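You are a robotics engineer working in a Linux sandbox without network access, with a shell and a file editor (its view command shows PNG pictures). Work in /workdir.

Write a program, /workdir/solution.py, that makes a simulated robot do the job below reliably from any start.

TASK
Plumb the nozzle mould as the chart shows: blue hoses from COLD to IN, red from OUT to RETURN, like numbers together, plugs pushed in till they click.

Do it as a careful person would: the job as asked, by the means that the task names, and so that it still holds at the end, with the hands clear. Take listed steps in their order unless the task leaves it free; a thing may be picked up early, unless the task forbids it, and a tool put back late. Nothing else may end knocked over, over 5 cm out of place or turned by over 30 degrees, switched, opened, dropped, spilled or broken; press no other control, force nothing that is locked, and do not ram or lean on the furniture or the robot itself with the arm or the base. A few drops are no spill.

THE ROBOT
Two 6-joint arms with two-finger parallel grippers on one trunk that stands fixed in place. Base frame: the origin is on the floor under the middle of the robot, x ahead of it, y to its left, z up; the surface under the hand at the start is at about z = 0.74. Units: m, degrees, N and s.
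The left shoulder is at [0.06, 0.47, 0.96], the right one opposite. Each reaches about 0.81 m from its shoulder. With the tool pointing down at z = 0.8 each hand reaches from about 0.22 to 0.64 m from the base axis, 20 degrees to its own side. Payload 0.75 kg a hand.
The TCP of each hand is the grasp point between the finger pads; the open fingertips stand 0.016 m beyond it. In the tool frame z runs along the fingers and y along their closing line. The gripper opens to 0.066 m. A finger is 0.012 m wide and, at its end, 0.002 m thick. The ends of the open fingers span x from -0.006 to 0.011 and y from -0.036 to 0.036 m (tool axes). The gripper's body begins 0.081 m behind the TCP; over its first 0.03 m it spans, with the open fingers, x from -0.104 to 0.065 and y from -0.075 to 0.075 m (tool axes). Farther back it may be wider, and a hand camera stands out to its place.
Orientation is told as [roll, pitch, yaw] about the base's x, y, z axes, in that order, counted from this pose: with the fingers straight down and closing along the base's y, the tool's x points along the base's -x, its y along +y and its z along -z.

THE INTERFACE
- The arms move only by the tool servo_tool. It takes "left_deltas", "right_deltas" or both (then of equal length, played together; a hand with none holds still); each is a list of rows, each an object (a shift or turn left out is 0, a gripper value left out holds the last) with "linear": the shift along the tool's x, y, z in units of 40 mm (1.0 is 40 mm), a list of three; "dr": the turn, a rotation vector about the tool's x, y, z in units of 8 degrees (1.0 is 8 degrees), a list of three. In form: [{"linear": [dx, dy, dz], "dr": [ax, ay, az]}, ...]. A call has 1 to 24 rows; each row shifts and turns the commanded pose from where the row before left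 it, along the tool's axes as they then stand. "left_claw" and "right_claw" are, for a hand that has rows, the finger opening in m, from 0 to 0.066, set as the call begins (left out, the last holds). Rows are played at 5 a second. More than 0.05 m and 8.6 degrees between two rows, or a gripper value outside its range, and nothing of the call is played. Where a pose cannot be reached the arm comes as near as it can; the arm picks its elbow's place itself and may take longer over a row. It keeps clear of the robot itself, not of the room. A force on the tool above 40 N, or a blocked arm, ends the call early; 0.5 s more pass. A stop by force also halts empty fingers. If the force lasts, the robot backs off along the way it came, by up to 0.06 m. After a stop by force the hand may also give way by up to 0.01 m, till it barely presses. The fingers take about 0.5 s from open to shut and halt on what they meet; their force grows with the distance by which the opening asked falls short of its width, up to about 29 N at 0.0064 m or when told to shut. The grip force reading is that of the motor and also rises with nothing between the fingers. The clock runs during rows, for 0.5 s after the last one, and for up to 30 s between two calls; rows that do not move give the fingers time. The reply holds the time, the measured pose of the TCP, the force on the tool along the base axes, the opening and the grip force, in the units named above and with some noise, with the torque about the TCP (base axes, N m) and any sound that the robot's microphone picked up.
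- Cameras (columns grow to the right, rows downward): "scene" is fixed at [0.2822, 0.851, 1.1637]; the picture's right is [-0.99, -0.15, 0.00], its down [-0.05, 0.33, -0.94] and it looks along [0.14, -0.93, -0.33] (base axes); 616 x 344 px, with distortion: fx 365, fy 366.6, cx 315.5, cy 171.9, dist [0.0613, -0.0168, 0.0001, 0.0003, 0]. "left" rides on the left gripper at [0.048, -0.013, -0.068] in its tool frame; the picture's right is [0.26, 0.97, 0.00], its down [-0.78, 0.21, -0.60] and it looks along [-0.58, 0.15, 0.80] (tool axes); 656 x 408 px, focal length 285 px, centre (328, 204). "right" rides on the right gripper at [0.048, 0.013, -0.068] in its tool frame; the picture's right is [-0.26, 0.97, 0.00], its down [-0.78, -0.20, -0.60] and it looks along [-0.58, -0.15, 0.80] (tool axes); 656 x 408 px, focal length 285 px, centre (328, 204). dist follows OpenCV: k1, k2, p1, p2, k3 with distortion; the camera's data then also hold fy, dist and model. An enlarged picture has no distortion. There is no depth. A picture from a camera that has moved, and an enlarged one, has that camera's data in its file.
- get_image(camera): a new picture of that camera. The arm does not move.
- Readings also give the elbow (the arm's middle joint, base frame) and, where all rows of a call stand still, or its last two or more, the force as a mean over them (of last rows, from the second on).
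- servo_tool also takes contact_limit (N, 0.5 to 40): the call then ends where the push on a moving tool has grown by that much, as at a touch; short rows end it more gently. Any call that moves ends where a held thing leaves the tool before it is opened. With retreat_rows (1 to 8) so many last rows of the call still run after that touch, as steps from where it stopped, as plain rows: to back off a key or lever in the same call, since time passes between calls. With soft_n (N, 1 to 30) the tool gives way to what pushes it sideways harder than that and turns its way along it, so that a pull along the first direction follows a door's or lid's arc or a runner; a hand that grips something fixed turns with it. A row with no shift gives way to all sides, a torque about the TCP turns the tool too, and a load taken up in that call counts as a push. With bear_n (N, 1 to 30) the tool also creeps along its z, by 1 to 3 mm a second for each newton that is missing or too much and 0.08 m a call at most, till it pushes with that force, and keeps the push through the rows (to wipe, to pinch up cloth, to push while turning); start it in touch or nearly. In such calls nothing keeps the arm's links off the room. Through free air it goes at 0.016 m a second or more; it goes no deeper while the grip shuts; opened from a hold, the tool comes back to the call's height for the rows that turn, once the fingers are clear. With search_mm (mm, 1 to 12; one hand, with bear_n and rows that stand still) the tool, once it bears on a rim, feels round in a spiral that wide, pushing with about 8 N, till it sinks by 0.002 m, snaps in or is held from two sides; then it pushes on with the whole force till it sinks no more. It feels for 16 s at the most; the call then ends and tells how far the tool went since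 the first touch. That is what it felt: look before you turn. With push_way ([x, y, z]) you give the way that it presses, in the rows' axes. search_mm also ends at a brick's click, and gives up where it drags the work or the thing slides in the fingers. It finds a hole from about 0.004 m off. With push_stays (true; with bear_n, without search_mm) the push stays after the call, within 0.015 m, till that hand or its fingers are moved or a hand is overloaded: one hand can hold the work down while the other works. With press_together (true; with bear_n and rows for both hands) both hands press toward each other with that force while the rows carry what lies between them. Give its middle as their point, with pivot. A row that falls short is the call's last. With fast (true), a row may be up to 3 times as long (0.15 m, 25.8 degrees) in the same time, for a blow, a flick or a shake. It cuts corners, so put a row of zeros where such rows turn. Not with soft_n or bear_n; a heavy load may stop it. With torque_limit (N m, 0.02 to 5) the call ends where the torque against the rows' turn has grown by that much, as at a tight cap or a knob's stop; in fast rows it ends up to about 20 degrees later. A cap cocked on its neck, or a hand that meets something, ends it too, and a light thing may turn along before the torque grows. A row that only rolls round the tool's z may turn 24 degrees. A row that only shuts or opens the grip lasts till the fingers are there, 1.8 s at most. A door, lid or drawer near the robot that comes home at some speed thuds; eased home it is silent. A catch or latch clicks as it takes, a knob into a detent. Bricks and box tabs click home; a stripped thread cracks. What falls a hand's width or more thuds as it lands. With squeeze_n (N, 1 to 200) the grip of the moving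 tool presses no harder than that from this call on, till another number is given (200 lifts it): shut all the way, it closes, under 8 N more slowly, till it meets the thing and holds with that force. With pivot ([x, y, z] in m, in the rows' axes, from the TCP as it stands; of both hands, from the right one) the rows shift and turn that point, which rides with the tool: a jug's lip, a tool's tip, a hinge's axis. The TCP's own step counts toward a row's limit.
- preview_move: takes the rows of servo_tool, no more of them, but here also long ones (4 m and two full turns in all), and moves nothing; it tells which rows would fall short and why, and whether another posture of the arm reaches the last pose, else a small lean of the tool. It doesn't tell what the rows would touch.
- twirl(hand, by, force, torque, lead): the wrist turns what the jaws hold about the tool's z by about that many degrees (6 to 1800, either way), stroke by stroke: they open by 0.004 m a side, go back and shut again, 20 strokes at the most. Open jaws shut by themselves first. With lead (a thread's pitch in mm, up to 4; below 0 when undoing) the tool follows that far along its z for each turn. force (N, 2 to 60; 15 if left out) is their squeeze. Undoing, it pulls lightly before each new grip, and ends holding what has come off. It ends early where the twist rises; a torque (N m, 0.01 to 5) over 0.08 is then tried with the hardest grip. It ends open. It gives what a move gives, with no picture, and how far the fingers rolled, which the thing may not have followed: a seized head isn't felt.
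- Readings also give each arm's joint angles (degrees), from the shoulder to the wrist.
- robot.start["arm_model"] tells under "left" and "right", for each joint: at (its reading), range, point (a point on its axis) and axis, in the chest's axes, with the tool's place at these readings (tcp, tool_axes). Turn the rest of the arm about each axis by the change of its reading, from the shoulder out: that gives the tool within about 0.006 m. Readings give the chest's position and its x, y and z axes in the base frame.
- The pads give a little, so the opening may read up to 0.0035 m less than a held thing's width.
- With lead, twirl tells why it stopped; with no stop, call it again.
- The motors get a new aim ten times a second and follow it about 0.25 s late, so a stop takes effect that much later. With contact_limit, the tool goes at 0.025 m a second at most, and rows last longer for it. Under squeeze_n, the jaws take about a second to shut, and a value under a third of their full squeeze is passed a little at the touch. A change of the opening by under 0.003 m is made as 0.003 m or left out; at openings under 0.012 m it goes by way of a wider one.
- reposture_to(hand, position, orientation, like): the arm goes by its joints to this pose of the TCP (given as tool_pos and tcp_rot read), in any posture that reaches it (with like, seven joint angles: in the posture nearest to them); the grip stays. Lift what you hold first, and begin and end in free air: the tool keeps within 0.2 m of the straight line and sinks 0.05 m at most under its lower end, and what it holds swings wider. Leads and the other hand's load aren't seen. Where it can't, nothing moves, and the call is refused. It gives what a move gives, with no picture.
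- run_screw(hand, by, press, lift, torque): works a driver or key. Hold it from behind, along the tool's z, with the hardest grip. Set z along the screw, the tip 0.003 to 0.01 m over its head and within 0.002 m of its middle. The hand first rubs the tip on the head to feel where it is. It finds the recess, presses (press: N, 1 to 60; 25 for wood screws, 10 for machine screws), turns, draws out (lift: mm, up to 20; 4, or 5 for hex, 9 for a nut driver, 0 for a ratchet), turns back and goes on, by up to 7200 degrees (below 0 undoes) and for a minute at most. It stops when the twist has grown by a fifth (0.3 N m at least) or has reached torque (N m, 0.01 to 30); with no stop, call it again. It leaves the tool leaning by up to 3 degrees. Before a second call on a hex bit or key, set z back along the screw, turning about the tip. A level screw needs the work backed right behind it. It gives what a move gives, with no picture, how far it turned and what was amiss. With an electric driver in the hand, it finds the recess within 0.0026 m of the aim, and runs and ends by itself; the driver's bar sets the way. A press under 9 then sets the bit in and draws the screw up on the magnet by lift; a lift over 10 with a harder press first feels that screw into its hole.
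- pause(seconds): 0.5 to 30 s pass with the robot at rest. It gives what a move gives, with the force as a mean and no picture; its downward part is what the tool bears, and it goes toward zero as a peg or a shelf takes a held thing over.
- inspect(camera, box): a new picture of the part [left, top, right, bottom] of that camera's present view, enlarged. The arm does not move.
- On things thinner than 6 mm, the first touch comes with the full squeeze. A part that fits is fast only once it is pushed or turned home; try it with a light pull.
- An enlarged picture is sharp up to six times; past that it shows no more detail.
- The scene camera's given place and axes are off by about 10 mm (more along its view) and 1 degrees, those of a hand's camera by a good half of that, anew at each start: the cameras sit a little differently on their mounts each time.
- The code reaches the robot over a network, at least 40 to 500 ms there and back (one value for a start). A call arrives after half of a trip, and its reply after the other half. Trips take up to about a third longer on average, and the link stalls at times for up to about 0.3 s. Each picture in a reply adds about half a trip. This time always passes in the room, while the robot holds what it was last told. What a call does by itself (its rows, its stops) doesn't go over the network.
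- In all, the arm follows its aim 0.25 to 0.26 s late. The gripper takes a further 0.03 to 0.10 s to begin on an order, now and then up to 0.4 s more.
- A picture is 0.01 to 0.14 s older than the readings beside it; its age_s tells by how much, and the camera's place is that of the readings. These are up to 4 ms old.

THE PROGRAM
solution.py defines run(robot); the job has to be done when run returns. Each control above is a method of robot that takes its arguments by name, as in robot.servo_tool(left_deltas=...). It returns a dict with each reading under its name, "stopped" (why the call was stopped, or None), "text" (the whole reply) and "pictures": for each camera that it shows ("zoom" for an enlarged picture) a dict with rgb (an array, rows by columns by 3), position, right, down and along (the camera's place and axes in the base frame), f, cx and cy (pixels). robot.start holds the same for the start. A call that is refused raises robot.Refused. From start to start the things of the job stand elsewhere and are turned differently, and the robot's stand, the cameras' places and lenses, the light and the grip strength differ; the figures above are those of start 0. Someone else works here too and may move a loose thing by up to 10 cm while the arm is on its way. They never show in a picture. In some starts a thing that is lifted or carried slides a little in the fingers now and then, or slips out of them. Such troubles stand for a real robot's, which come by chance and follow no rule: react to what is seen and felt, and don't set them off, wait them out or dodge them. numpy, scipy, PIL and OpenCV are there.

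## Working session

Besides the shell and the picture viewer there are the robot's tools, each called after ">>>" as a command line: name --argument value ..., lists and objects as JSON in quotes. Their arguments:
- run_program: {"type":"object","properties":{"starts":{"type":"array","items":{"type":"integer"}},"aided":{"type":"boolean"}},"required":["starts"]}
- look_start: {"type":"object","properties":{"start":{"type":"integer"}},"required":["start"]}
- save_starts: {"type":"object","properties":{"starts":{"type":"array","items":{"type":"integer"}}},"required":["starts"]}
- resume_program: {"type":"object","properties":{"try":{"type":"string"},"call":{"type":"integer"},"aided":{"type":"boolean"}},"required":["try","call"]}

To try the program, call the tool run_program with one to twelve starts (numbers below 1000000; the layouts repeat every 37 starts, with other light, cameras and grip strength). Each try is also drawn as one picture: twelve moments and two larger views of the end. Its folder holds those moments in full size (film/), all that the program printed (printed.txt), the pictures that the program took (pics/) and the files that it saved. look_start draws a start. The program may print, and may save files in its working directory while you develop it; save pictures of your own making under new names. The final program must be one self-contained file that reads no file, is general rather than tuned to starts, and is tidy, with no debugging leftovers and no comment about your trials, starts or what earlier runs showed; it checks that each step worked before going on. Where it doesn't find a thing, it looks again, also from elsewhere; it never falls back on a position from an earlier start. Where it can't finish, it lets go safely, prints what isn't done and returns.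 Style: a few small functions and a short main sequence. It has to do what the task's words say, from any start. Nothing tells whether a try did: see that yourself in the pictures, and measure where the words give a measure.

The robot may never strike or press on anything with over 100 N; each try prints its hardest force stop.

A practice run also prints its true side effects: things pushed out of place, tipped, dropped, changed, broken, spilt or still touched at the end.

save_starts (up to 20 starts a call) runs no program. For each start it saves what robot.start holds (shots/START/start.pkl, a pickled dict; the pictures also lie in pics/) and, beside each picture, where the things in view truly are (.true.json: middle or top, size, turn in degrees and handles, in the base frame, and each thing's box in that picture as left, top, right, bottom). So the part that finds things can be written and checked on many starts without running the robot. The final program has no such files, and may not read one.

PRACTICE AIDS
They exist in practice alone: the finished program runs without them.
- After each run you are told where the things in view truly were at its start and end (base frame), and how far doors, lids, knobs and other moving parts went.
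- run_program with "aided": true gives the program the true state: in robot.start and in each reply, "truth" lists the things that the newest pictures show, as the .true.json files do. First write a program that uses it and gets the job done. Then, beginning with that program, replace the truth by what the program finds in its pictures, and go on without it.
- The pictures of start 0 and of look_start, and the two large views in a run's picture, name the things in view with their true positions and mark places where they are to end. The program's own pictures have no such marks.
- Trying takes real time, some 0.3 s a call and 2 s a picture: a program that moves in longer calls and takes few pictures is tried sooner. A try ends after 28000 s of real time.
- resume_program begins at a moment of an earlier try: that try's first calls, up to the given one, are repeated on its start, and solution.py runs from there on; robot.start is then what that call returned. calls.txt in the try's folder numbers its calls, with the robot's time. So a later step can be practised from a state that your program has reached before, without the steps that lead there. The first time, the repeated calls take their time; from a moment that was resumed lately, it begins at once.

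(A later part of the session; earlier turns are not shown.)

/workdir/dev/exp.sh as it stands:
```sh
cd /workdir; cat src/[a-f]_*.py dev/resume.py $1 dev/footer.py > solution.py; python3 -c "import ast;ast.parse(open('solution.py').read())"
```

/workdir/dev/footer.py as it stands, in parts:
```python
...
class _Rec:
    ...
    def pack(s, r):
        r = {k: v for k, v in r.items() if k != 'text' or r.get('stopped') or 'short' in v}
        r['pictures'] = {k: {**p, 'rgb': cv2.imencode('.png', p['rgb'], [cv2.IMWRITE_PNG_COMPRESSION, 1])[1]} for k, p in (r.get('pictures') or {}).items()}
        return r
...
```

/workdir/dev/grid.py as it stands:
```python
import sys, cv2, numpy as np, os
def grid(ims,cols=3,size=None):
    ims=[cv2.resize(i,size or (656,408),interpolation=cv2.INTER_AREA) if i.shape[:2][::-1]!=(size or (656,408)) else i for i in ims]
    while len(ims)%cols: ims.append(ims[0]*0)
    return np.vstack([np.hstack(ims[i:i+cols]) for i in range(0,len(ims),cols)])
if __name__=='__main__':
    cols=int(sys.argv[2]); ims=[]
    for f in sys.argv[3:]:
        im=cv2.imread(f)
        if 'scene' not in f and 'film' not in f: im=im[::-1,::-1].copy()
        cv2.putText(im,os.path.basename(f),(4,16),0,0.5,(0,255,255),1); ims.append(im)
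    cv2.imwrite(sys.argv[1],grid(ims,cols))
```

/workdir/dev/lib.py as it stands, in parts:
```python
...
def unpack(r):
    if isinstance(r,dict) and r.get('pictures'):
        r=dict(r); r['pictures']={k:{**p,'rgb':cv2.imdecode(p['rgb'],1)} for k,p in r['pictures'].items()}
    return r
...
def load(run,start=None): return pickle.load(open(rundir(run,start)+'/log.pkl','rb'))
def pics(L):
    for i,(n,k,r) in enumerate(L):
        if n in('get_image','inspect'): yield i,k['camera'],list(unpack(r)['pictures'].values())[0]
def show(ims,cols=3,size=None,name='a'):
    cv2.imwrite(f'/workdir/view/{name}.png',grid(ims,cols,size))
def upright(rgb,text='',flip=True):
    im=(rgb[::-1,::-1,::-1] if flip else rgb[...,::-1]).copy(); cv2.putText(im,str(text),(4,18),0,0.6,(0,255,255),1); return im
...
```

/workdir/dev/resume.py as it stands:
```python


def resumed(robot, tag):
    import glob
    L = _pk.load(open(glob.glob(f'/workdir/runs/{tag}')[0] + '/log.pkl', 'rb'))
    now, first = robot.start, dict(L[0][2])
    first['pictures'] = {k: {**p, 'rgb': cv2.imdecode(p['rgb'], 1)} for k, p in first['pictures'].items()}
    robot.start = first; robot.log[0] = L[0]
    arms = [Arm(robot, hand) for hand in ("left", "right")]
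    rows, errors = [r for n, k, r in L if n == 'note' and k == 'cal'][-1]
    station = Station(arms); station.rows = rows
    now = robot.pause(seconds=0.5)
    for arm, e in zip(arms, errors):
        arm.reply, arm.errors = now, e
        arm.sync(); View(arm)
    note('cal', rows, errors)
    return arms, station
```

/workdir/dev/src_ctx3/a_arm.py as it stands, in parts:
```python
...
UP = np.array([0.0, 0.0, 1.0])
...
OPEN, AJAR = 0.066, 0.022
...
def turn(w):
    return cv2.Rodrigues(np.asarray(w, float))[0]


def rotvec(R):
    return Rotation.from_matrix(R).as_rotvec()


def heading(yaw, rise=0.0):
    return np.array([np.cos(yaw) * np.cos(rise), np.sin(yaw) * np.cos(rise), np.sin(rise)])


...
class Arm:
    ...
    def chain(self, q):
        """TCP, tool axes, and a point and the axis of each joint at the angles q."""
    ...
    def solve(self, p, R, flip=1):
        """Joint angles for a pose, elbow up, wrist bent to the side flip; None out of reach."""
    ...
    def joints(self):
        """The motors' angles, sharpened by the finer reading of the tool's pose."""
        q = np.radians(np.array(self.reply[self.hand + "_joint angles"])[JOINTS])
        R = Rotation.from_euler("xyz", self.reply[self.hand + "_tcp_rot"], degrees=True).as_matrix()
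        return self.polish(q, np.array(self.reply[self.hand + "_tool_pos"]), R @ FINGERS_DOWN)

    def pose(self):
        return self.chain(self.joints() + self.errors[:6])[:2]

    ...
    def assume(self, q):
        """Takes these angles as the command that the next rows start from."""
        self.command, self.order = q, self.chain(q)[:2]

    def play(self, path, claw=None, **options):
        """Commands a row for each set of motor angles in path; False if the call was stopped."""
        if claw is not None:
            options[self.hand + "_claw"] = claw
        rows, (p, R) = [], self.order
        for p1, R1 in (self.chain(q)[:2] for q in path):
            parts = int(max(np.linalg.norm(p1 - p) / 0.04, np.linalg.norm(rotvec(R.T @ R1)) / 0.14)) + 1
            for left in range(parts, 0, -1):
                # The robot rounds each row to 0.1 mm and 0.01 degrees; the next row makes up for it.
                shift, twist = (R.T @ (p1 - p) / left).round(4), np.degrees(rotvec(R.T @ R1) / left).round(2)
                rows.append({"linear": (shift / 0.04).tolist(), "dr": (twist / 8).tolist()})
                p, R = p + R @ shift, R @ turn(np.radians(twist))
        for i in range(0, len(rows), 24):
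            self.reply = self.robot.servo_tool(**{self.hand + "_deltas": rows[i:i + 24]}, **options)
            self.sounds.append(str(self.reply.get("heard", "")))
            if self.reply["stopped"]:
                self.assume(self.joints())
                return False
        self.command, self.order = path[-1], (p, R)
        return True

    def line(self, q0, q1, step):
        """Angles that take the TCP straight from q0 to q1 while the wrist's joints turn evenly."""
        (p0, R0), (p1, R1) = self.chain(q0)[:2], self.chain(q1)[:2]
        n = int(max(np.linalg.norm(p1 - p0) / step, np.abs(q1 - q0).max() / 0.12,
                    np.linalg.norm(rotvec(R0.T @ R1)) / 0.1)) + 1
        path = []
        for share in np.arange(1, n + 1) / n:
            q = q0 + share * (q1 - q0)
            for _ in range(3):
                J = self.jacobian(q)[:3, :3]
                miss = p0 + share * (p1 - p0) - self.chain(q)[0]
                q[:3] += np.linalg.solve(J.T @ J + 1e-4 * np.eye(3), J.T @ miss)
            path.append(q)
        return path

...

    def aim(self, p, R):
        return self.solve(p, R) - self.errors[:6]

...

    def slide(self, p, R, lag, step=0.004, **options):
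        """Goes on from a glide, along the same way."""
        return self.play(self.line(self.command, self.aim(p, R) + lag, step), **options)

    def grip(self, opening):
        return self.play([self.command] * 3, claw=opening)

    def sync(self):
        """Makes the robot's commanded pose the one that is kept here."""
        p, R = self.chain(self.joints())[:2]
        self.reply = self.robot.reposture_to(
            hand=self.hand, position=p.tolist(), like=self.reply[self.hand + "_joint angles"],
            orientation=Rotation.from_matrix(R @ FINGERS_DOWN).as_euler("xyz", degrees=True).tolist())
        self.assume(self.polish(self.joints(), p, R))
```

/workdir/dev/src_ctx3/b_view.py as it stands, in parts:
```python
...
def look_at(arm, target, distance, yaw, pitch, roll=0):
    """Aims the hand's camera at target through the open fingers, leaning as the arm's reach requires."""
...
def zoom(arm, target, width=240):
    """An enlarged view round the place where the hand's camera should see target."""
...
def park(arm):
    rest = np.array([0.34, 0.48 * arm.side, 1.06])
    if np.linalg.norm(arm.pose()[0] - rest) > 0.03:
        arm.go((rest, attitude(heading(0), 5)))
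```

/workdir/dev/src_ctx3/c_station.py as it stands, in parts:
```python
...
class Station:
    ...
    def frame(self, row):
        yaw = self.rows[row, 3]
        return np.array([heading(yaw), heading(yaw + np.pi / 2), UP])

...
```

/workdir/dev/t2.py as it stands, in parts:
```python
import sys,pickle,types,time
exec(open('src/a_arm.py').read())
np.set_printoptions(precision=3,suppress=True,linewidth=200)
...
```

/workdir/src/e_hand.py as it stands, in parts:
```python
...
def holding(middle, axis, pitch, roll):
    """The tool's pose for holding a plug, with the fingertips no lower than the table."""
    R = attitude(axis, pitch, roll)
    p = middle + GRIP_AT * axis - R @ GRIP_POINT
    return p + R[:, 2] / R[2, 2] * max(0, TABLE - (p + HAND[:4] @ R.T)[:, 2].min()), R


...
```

```bash
cd /workdir/dev; cat >> lib.py <<'E'
def scans(L):
    "for each scan: index of its note and of its pictures"
    out=[]; idx=[]
    for i,(n,k,r) in enumerate(L):
        if n=='get_image': idx.append(i)
        elif n=='note' and k=='scan': out.append((i,idx)); idx=[]
        elif n=='note' and k in('cal','MOVE','DONE'): idx=[]
    return out
E
python3 - <<'E'
from lib import *
ims=[]
for s,which in ((2,[0]),(9,[0,13])):
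    L=load(25,s); S=scans(L); print([a for a,b in S])
    for w in which:
        for i in S[w][1][1:]: ims.append(upright(list(unpack(L[i][2])['pictures'].values())[0]['rgb'],f'{s} {i}'))
show(ims,3)
E
```

```text
[70, 125, 176, 229, 253, 318, 328, 338, 348, 358, 368, 378, 389, 442, 505, 563, 616, 675]
[68, 131, 233, 332, 342, 352, 362, 372, 382, 392, 402, 412, 423, 482, 539, 549, 559, 569, 579, 589, 599, 609, 619, 629]
```

View /workdir/view/a.png

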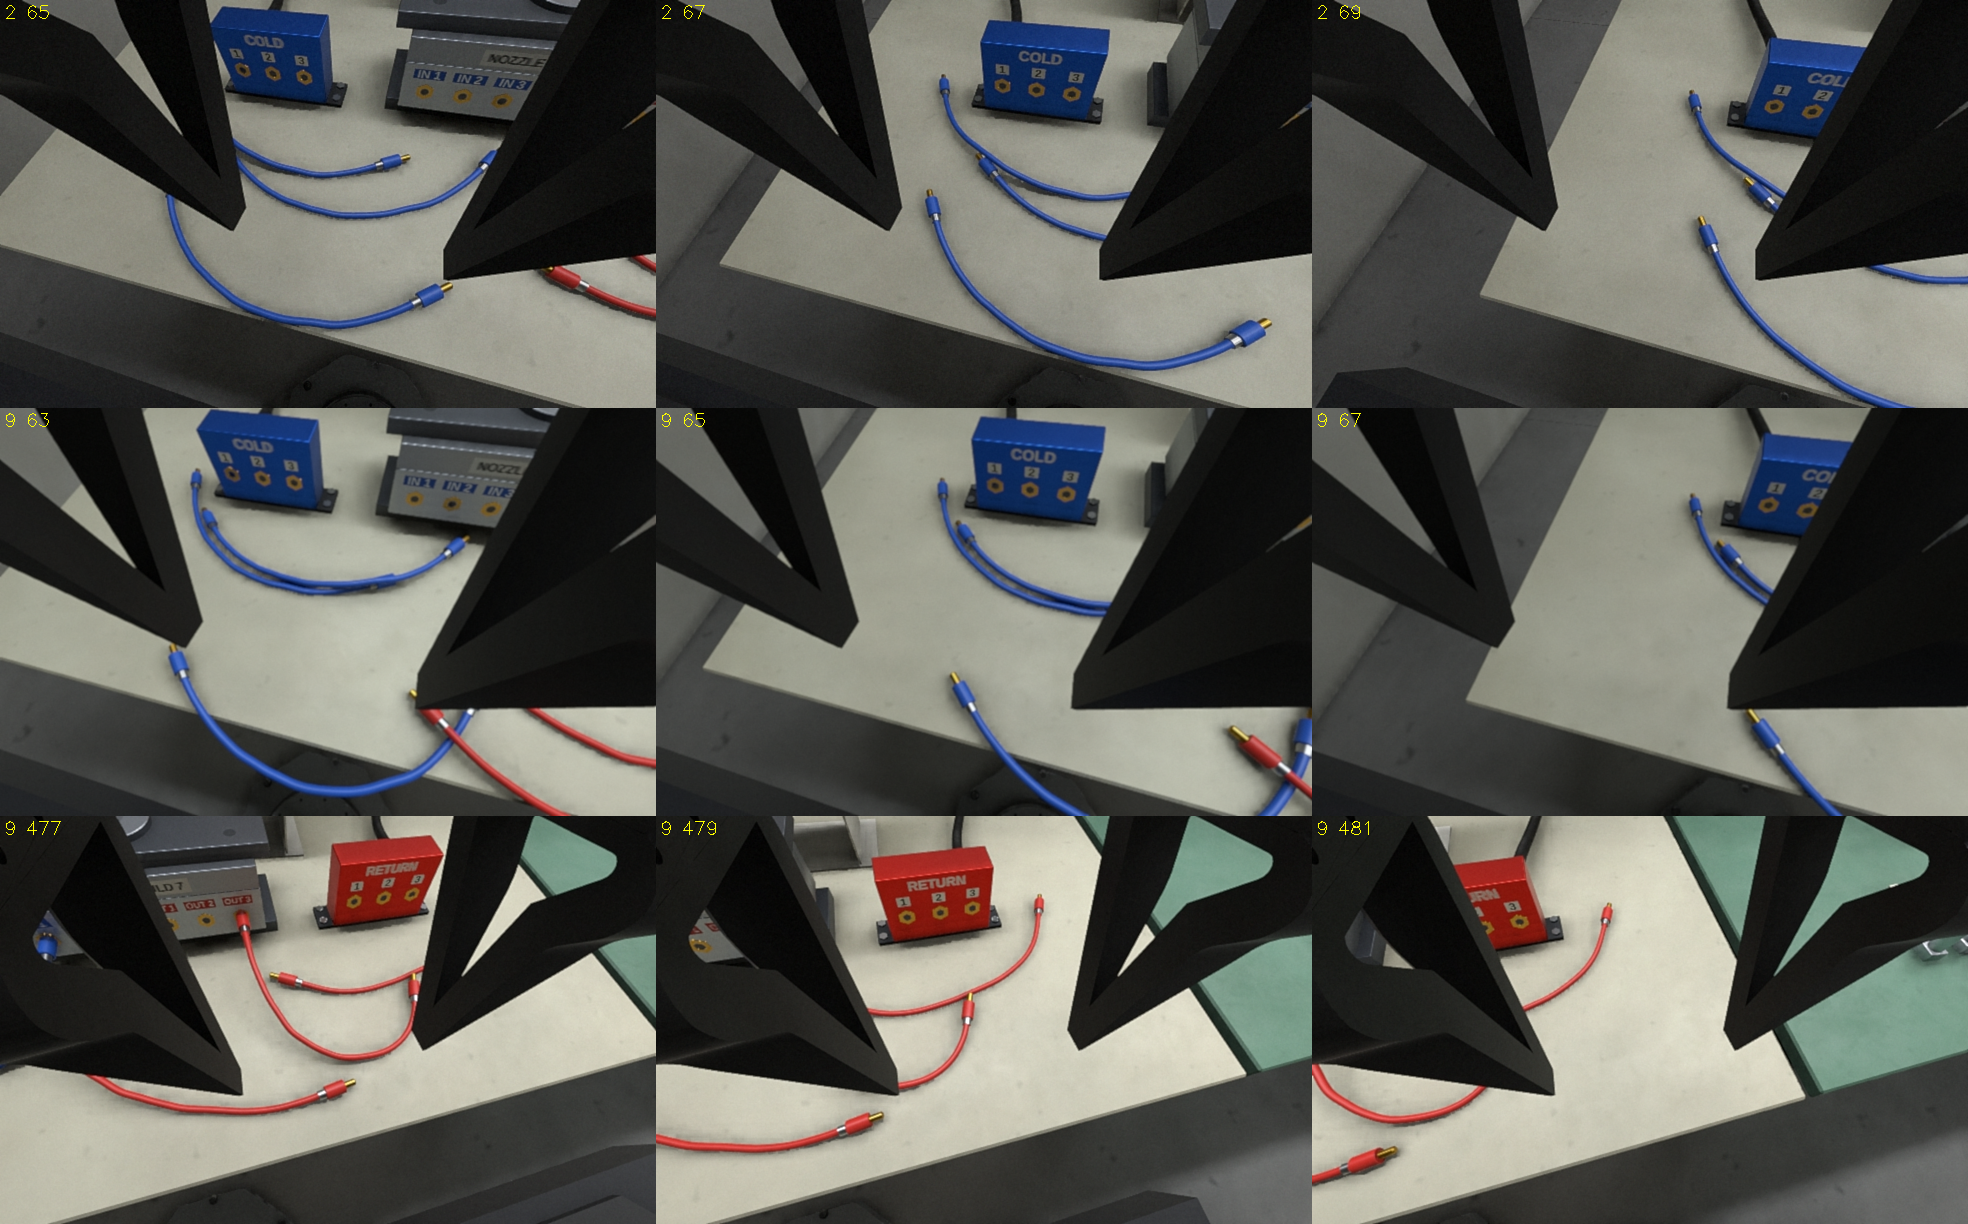

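```bash
cd /workdir/dev; sed -n '/^68 /,/^342 /p' ../runs/025_start9/notes.txt | grep -v -E "glide" | sed 's/  */ /g' | cut -c1-110 | awk '!/push (12|14|16|18) /' | head -70
```

```text
68 scan 3 [(81, [(0, 1)]), (180, [])]
69 MOVE [ 0.341 -0.146 0.747] (1, 0) 15 right 35 0 0
74 hover 0.99 [0.1 4.1 2.5] [ 341.6 -142.2 749.1]
82 down [-0.2 -3.5 2.5]
84 grip 14.5 33.0 [-4.4 1.5 18.6]
88 look 0.74 [ 0.4 0.5 -0.9] [ 0.1 -0.6 0.1]
89 socket 1.0 [0.3 0.2 1.5]
93 enter [2.1 0.2 0. ]
95 push 5 0 [ 3.2 -0.1 0.1] [ 0.1 -0.3] [-6.7, -3.5, 1.5] 
97 push 9 0 [ 3.9 -0.2 0.1] [ 0.3 -0.2] [-10.8, -3.9, 0.8] 
107 push 20 0 [10.1 -0.5 -0.4] [-0.1 -0.1] [-23.0, -4.0, 3.2] 
109 push 21 1 [10.4 -0.4 -0.5] [-0.1 -0.1] [-29.9, -14.0, 2.8] 
111 push 22 2 [11.8 -0.3 -0.3] [-0.2 -0.1] [-19.9, -5.5, 0.1] 
113 push 23 3 [14.6 -0.4 0. ] [0.3 0.1] [-20.0, -2.2, -3.5] snap 
116 look 0.83 [ 1.3 0.3 -1.4] [0.6 0.6 0.8]
117 seat True [12.7 0.1 0.4]
118 DONE home
131 scan 3 [(93, [(0, 2)]), (180, [])]
132 MOVE [0.279 0.199 0.752] (0, 0) 6 left 25 0 0
136 hover 0.96 [ 4.2 -2.2 -2.8] [282.8 196.4 749.7]
140 down [-0.8 2.6 -0.5]
142 grip 14.5 32.9 [-5.8 -0.7 11.7]
146 look 0.69 [-0.3 -0.5 1. ] [-0.1 0.4 -0.2]
147 socket 0.5 [0.1 0.5 0. ]
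155 enter [ 0.2 -0.3 -0. ]
157 push 5 0 [ 0.4 -0.4 -0. ] [ 0.4 -0.3] [-7.6, 0.9, 5.4] 
159 push 9 0 [ 0.5 -0.5 -0.1] [-0. -0.4] [-17.9, 5.5, 6.3] 
163 look 0.69 [-0.4 -0.1 -0.1] [-0.4 0.1 -1. ]
164 socket 0.33 [-0.3 -0.4 -0. ]
168 enter [ 0.1 -0. -0.5]
170 push 5 0 [ 0.3 -0.1 -0.4] [ 0.1 -0.3] [-7.4, 0.8, 4.7] 
172 push 9 0 [ 1.7 -0.3 0.7] [0.2 0.1] [-11.7, 4.0, 2.0] 
176 look 0.73 [ 0.5 0. -0.4] [ 0.1 -0.1 0.1]
177 socket 0.5 [ 0.3 0.2 -0. ]
189 enter [-1. -0.5 -0.7]
191 push 5 0 [-0.6 -0.6 -0.4] [ 0.2 -0.4] [-6.8, 0.3, 4.8] 
193 push 9 0 [ 0.5 -0.8 0.5] [-0.1 -0.2] [-7.9, 0.7, 3.5] 
197 look 0.72 [-0.3 0.2 -0.1] [-0.1 -0.1 -0.1]
198 socket 0.33 [-0.4 -0.4 0.1]
204 enter [-0.3 -0.7 0.1]
206 push 5 0 [-0.1 -0.8 0.3] [ 0.1 -0.3] [-11.3, 3.7, 5.5] 
208 push 9 0 [ 1.9 -0.4 1.1] [0.1 0.1] [-9.6, 2.1, 1.6] 
219 look 0.73 [ 2.1 0.3 -0.2] [2.2 2.4 4.3]
220 seat True [10.4 0.9 -1.4]
221 DONE home
233 scan 2 [(21, [(0, 1)]), (120, [])]
234 MOVE [ 0.525 -0.113 0.747] (1, 1) 22 right 35 7 0
239 hover 0.96 [1.4 0.2 2. ] [ 526.6 -112.9 749.4]
243 down [-0.5 -0.2 2.8]
245 grip 14.5 33.5 [-5.8 -0.2 20.6]
249 look 0.74 [ 0.2 0.2 -0.6] [ 0.2 -0.2 0.3]
250 socket 1.0 [ 0.4 -0. 1.1]
268 enter [ 1.5 0.2 -0.2]
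270 push 5 0 [ 2.5 -0.7 -1.6] [-0.1 -0.2] [-6.2, -1.2, 1.4] 
272 push 9 0 [ 3.6 -0.7 -1.6] [-0. -0.1] [-5.1, 3.3, 0.3] 
282 push 20 0 [ 7.8 -1.1 -1. ] [0.5 0.1] [-22.6, -7.4, -2.8] 
284 push 21 0 [ 9. -0.8 -1.1] [-0.1 -0.2] [-23.6, -6.6, -3.4] 
286 push 22 0 [ 9.1 -0.9 -1.2] [-0.3 -0.2] [-20.8, -1.8, -1.8] 
288 push 23 0 [ 9.4 -0.8 -1.2] [ 0.1 -0.1] [-22.1, -3.1, -3.2] 
290 push 24 0 [10. -1. -0.8] [-0.5 0.1] [-18.7, 2.8, -1.7] 
292 push 25 1 [10.1 -0.9 -0.8] [-0.4 0.1] [-20.7, 0.1, -1.9] 
294 push 26 2 [10.4 -0.8 -0.8] [-0.1 0.1] [-23.6, -1.9, -3.6] 
296 push 27 3 [10.7 -0.9 -0.9] [0.1 0.1] [-27.5, -7.4, -3.3] 
298 push 28 3 [10.8 -0.8 -0.9] [ 0.1 -0. ] [-29.2, -9.4, -4.3] 
300 push 29 4 [10.8 -0.8 -0.8] [ 0.1 -0. ] [-23.4, -1.3, -4.6] 
303 look 0.76 [ 0.9 0.6 -1.1] [-0.6 0.6 -0.8]
304 seat False [9.5 0.2 0.2]
308 grip 5.8 32.7 [-18.4 -8. 25.6]
313 look 0.33 [-6.6 -1.2 -4. ] [-1.3 -0.9 -2. ]
314 look 0.28 [-16.8 1.2 2.3] [ 9.1 0.2 10.1]
```

```bash
cd /workdir/dev; sed -n '/^125 /,/^176 /p' ../runs/025_start2/notes.txt | grep -v -E "glide" | sed 's/  */ /g' | cut -c1-110 | tail -12; python3 - <<'E'
from lib import *
L=load(25,2)
last=None
for i,(n,k,r) in enumerate(L):
    if isinstance(r,dict):
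        for t in r.get('truth') or []:
            if 'plug' in t['name'] and abs(t['centre'][1]-0.008)<0.003 and t['centre'][2]>0.78:
                if t['centre']!=last: print(i,t['centre'],end='; ')
                last=t['centre']
print(L[169][2]['truth'][0] if isinstance(L[169][2],dict) else '')
print([ (t['name'],t['centre']) for t in L[69][2]['truth']])
E
```

```text
145 enter [ 2. -0.3 0.5]
147 push 5 0 [3.2 0.3 0.5] [ 0.2 -0.1] [-12.4, 10.1, 3.3] 
149 push 9 0 [4. 0.5 0.4] [-0.1 0. ] [-15.0, 9.2, 2.0] 
151 push 12 0 [7.8 1.3 1.4] [-0.1 0.2] [-15.9, 4.7, 3.3] 
153 push 14 0 [8.4 1.5 1.5] [-0.1 0.3] [-21.8, 11.7, 4.1] 
155 push 16 0 [9.1 1.4 1.3] [ 0.1 -0.2] [-25.3, 13.5, 5.2] 
157 push 18 0 [10.4 1.6 1.1] [ 0.8 -0.1] [-18.1, 0.3, 6.0] 
159 push 20 -2 [14.3 1.1 1.2] [-0.3 0.4] [-25.2, 11.2, 3.1] snap 
162 look 0.81 [ 0.2 -0.3 -0.1] [-0. -0.5 -0. ]
163 seat True [14.1 0. 0.2]
164 DONE home
176 scan 5 [(93, [(0, 4), (1, 3)]), (196, [(0, 4)])]
142 [0.529, 0.007, 0.79]; 144 [0.533, 0.007, 0.79]; 146 [0.534, 0.008, 0.79]; 148 [0.535, 0.008, 0.79]; 150 [0.538, 0.008, 0.79]; 152 [0.539, 0.008, 0.79]; 154 [0.54, 0.008, 0.791]; 156 [0.541, 0.008, 0.79]; 158 [0.545, 0.008, 0.79]; 166 [0.544, 0.009, 0.791]; 167 [0.543, 0.008, 0.79]; {'name': 'blue hose', 'centre': [0.398, 0.112, 0.76], 'corners': [[0.518, 0.009, 0.79], [0.357, 0.271, 0.748], [0.352, 0.252, 0.747], [0.489, 0.011, 0.787]], 'top_z': 0.79}
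[('blue hose', [0.286, 0.193, 0.745]), ('blue hose plug', [0.383, 0.354, 0.748]), ('blue hose plug', [0.318, 0.009, 0.748]), ('blue hose', [0.467, 0.258, 0.75]), ('blue hose plug', [0.586, 0.402, 0.748]), ('blue hose plug', [0.47, 0.071, 0.748]), ('blue hose', [0.41, 0.12, 0.745]), ('blue hose plug', [0.452, 0.303, 0.748]), ('blue hose plug', [0.499, -0.045, 0.748]), ('red hose', [0.38, -0.354, 0.748]), ('red hose plug', [0.491, -0.212, 0.748]), ('red hose plug', [0.42, -0.527, 0.748]), ('red hose', [0.393, -0.293, 0.752]), ('red hose plug', [0.366, -0.105, 0.748]), ('red hose plug', [0.529, -0.428, 0.748]), ('red hose', [0.391, -0.317, 0.745])]
```

```bash
cd /workdir; python3 - <<'E'
s=open('src/a_arm.py').read()
a=s.index('    def play('); b=s.index('    def line(')
s=s[:a]+'''    def rows(self, path, longest=1.0):
        """Rows from the present command through the sets of motor angles in path, and the pose that they end in."""
        rows, (p, R) = [], self.order
        for p1, R1 in (self.chain(q)[:2] for q in path):
            parts = int(max(np.linalg.norm(p1 - p) / 0.04, np.linalg.norm(rotvec(R.T @ R1)) / 0.14) / longest) + 1
            for left in range(parts, 0, -1):
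                # The robot rounds each row to 0.1 mm and 0.01 degrees; the next row makes up for it.
                shift, twist = (R.T @ (p1 - p) / left).round(4), np.degrees(rotvec(R.T @ R1) / left).round(2)
                rows.append({"linear": (shift / 0.04).tolist(), "dr": (twist / 8).tolist()})
                p, R = p + R @ shift, R @ turn(np.radians(twist))
        return rows, (p, R)

    def play(self, path, claw=None):
        """Commands the sets of motor angles in path; False if the arm was stopped or fell short."""
        rows, end = self.rows(path)
        options = {} if claw is None else {self.hand + "_claw": claw}
        for i in range(0, len(rows), 24):
            self.reply = self.robot.servo_tool(**{self.hand + "_deltas": rows[i:i + 24]}, **options)
            self.sounds.append(str(self.reply.get("heard", "")))
            if self.reply["stopped"]:
                self.assume(self.joints())
                return False
            if "out of reach" in self.reply["text"]:
                self.sync()
                return False
        self.command, self.order = path[-1], end
        return True

'''+s[b:]
a=s.index('    def go('); b=s.index('    def aim(')
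s=s[:a]+'''    def route(self, poses, step):
        """Motor angles that lead through true poses (position, tool axes); None if one is out of reach."""
        path = [self.command]
        for q in (self.solve(*pose) for pose in poses):
            if q is None:
                return None
            path += self.line(path[-1], q - self.errors[:6], step)
        return path[1:]

    def go(self, *poses, step=0.035, claw=None):
        """Moves through true poses; False if it did not get there."""
        path = self.route(poses, step)
        return bool(path) and self.play(path, claw)

    def can_go(self, *poses):
        path = self.route(poses, 0.035)
        if not path:
            return False
        rows = self.rows(path[::-len(path) // 24][::-1], longest=100)[0]
        self.previewed = self.robot.preview_move(**{self.hand + "_deltas": rows})
        return "short" not in self.previewed["text"]

'''+s[b:]
s=s.replace("def slide(self, p, R, lag, step=0.004, **options):","def slide(self, p, R, lag, step=0.004):").replace("lag, step), **options)","lag, step))")
open('src/a_arm.py','w').write(s)
s=open('dev/footer.py').read()
s=s.replace("if k != 'text' or r.get('stopped') or 'short' in v}","if k != 'text' or r.get('stopped') or 'short' in v or len(v) < 500}")
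open('dev/footer.py','w').write(s)
E
cat > dev/exp10.py <<'E'
def run(robot):
    arms, station = resumed(robot, '016_start0')
    arm = arms[1]
    for x, pitch in (0.4, 20), (0.273, 35), (0.273, 20):
        p, R = holding(np.array([x, -0.144, 0.748]), heading(np.radians(48)), pitch, 0)
        print(arm.can_go((p + 0.1 * UP, R), (p, R)), list(arm.previewed), arm.previewed['text'][:400])
    ahead, left, _ = station.frame(1)
    for arm in arms:
        arm.grip(OPEN)
        middle = station.rows[1:3, :3].mean(0) - 0.12 * ahead - 0.045 * UP
        for aside in -0.02, 0.11, 0.24, 0.37, 0.5:
            ok = look_at(arm, middle + aside * arm.side * left, 0.45, station.rows[1, 3], 10)
            print(ok, arm.pose()[0], arm.reply[arm.hand + '_tcp_rot'])
            zoom(arm, middle + aside * arm.side * left, 340)
        park(arm)
E
sh dev/exp.sh dev/exp10.py
```

```text
(no output)
```

>>> resume_program --try "016_start0" --call 59

```text
start 0: the program ran to its end; ended at 168 s after 32 calls; force stops 0; side effects: none; picture: runs/026_start0/film.png
truly, at the start (base frame, m): blue hose middle [0.428, 0.173, 0.748]; blue hose plug middle [0.467, 0.358, 0.748], turned -41.0 degrees; blue hose plug middle [0.512, 0.002, 0.748], turned -129.0 degrees; blue hose middle [0.341, 0.155, 0.745]; blue hose plug middle [0.404, 0.332, 0.748], turned -48.0 degrees; blue hose plug middle [0.41, -0.019, 0.748], turned -130.0 degrees; blue hose middle [0.436, 0.157, 0.745]; blue hose plug middle [0.509, 0.33, 0.748], turned -50.0 degrees; blue hose plug middle [0.496, -0.019, 0.748], turned -131.0 degrees; red hose middle [0.246, -0.261, 0.743]; red hose plug middle [0.296, -0.081, 0.748], turned -44.0 degrees; red hose plug middle [0.327, -0.43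, 0.748], turned -126.0 degrees; red hose middle [0.441, -0.351, 0.745]; red hose plug middle [0.489, -0.17, 0.748], turned -43.0 degrees; red hose plug middle [0.525, -0.519, 0.748], turned -124.0 degrees; red hose middle [0.385, -0.277, 0.747]
truly, at the end (base frame, m): blue hose middle [0.428, 0.173, 0.748]; blue hose plug middle [0.467, 0.358, 0.748], turned -41.0 degrees; blue hose plug middle [0.512, 0.002, 0.748], turned -129.0 degrees; blue hose middle [0.341, 0.155, 0.745]; blue hose plug middle [0.404, 0.332, 0.748], turned -48.0 degrees; blue hose plug middle [0.41, -0.019, 0.748], turned -130.0 degrees; blue hose middle [0.436, 0.157, 0.745]; blue hose plug middle [0.509, 0.33, 0.748], turned -50.0 degrees; blue hose plug middle [0.496, -0.019, 0.748], turned -131.0 degrees; red hose middle [0.246, -0.261, 0.743]; red hose plug middle [0.296, -0.081, 0.748], turned -44.0 degrees; red hose plug middle [0.327, -0.43, 0.748], turned -126.0 degrees; red hose middle [0.441, -0.351, 0.745]; red hose plug middle [0.489, -0.17, 0.748], turned -43.0 degrees; red hose plug middle [0.525, -0.519, 0.748], turned -124.0 degrees; red hose middle [0.385, -0.277, 0.747]
True ['stopped', 'text', 'every row is in reach', 'pictures'] every row is in reach
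False ['stopped', 'text', 'right hand would fall short', 'pictures'] right hand would fall short: row 11, 12, 13 (row 11: the arm would meet the robot's body; short by 0.015 m and 1.0 degrees; no clear posture reaches the last pose from here; it does with the tool turned by [-11.0, 10.0, 0.0] degrees about the base axes)
True ['stopped', 'text', 'every row is in reach', 'pictures'] every row is in reach
True [ 0.1677 -0.0337  0.9907] [-7.1, -8.8, -0.5]
True [0.1661 0.0468 0.9865] [3.0, -8.5, -2.2]
True [0.1667 0.1787 0.9955] [2.7, -8.7, -2.2]
True [0.1706 0.3075 0.9985] [1.7, -8.7, -1.9]
True [0.1717 0.4385 0.9999] [0.5, -8.6, -2.2]
True [ 0.1652 -0.046   0.996 ] [0.1, -8.2, -0.7]
True [ 0.1647 -0.1697  0.9969] [0.4, -8.4, -1.4]
True [ 0.1602 -0.296   1.0016] [1.2, -8.9, -1.0]
True [ 0.1628 -0.4303  1.0008] [1.9, -10.2, -1.0]
True [ 0.1608 -0.5578  0.9964] [0.7, -11.0, -1.4]
calls 34 real 18 cpu 1
```

```bash
cd /workdir/dev; python3 - <<'E'
from lib import *
L=load(26,0)
show([upright(p['rgb'],i) for i,c,p in pics(L) if L[i][0]=='inspect'],4,(492,306))
E
```

```text
(no output)
```

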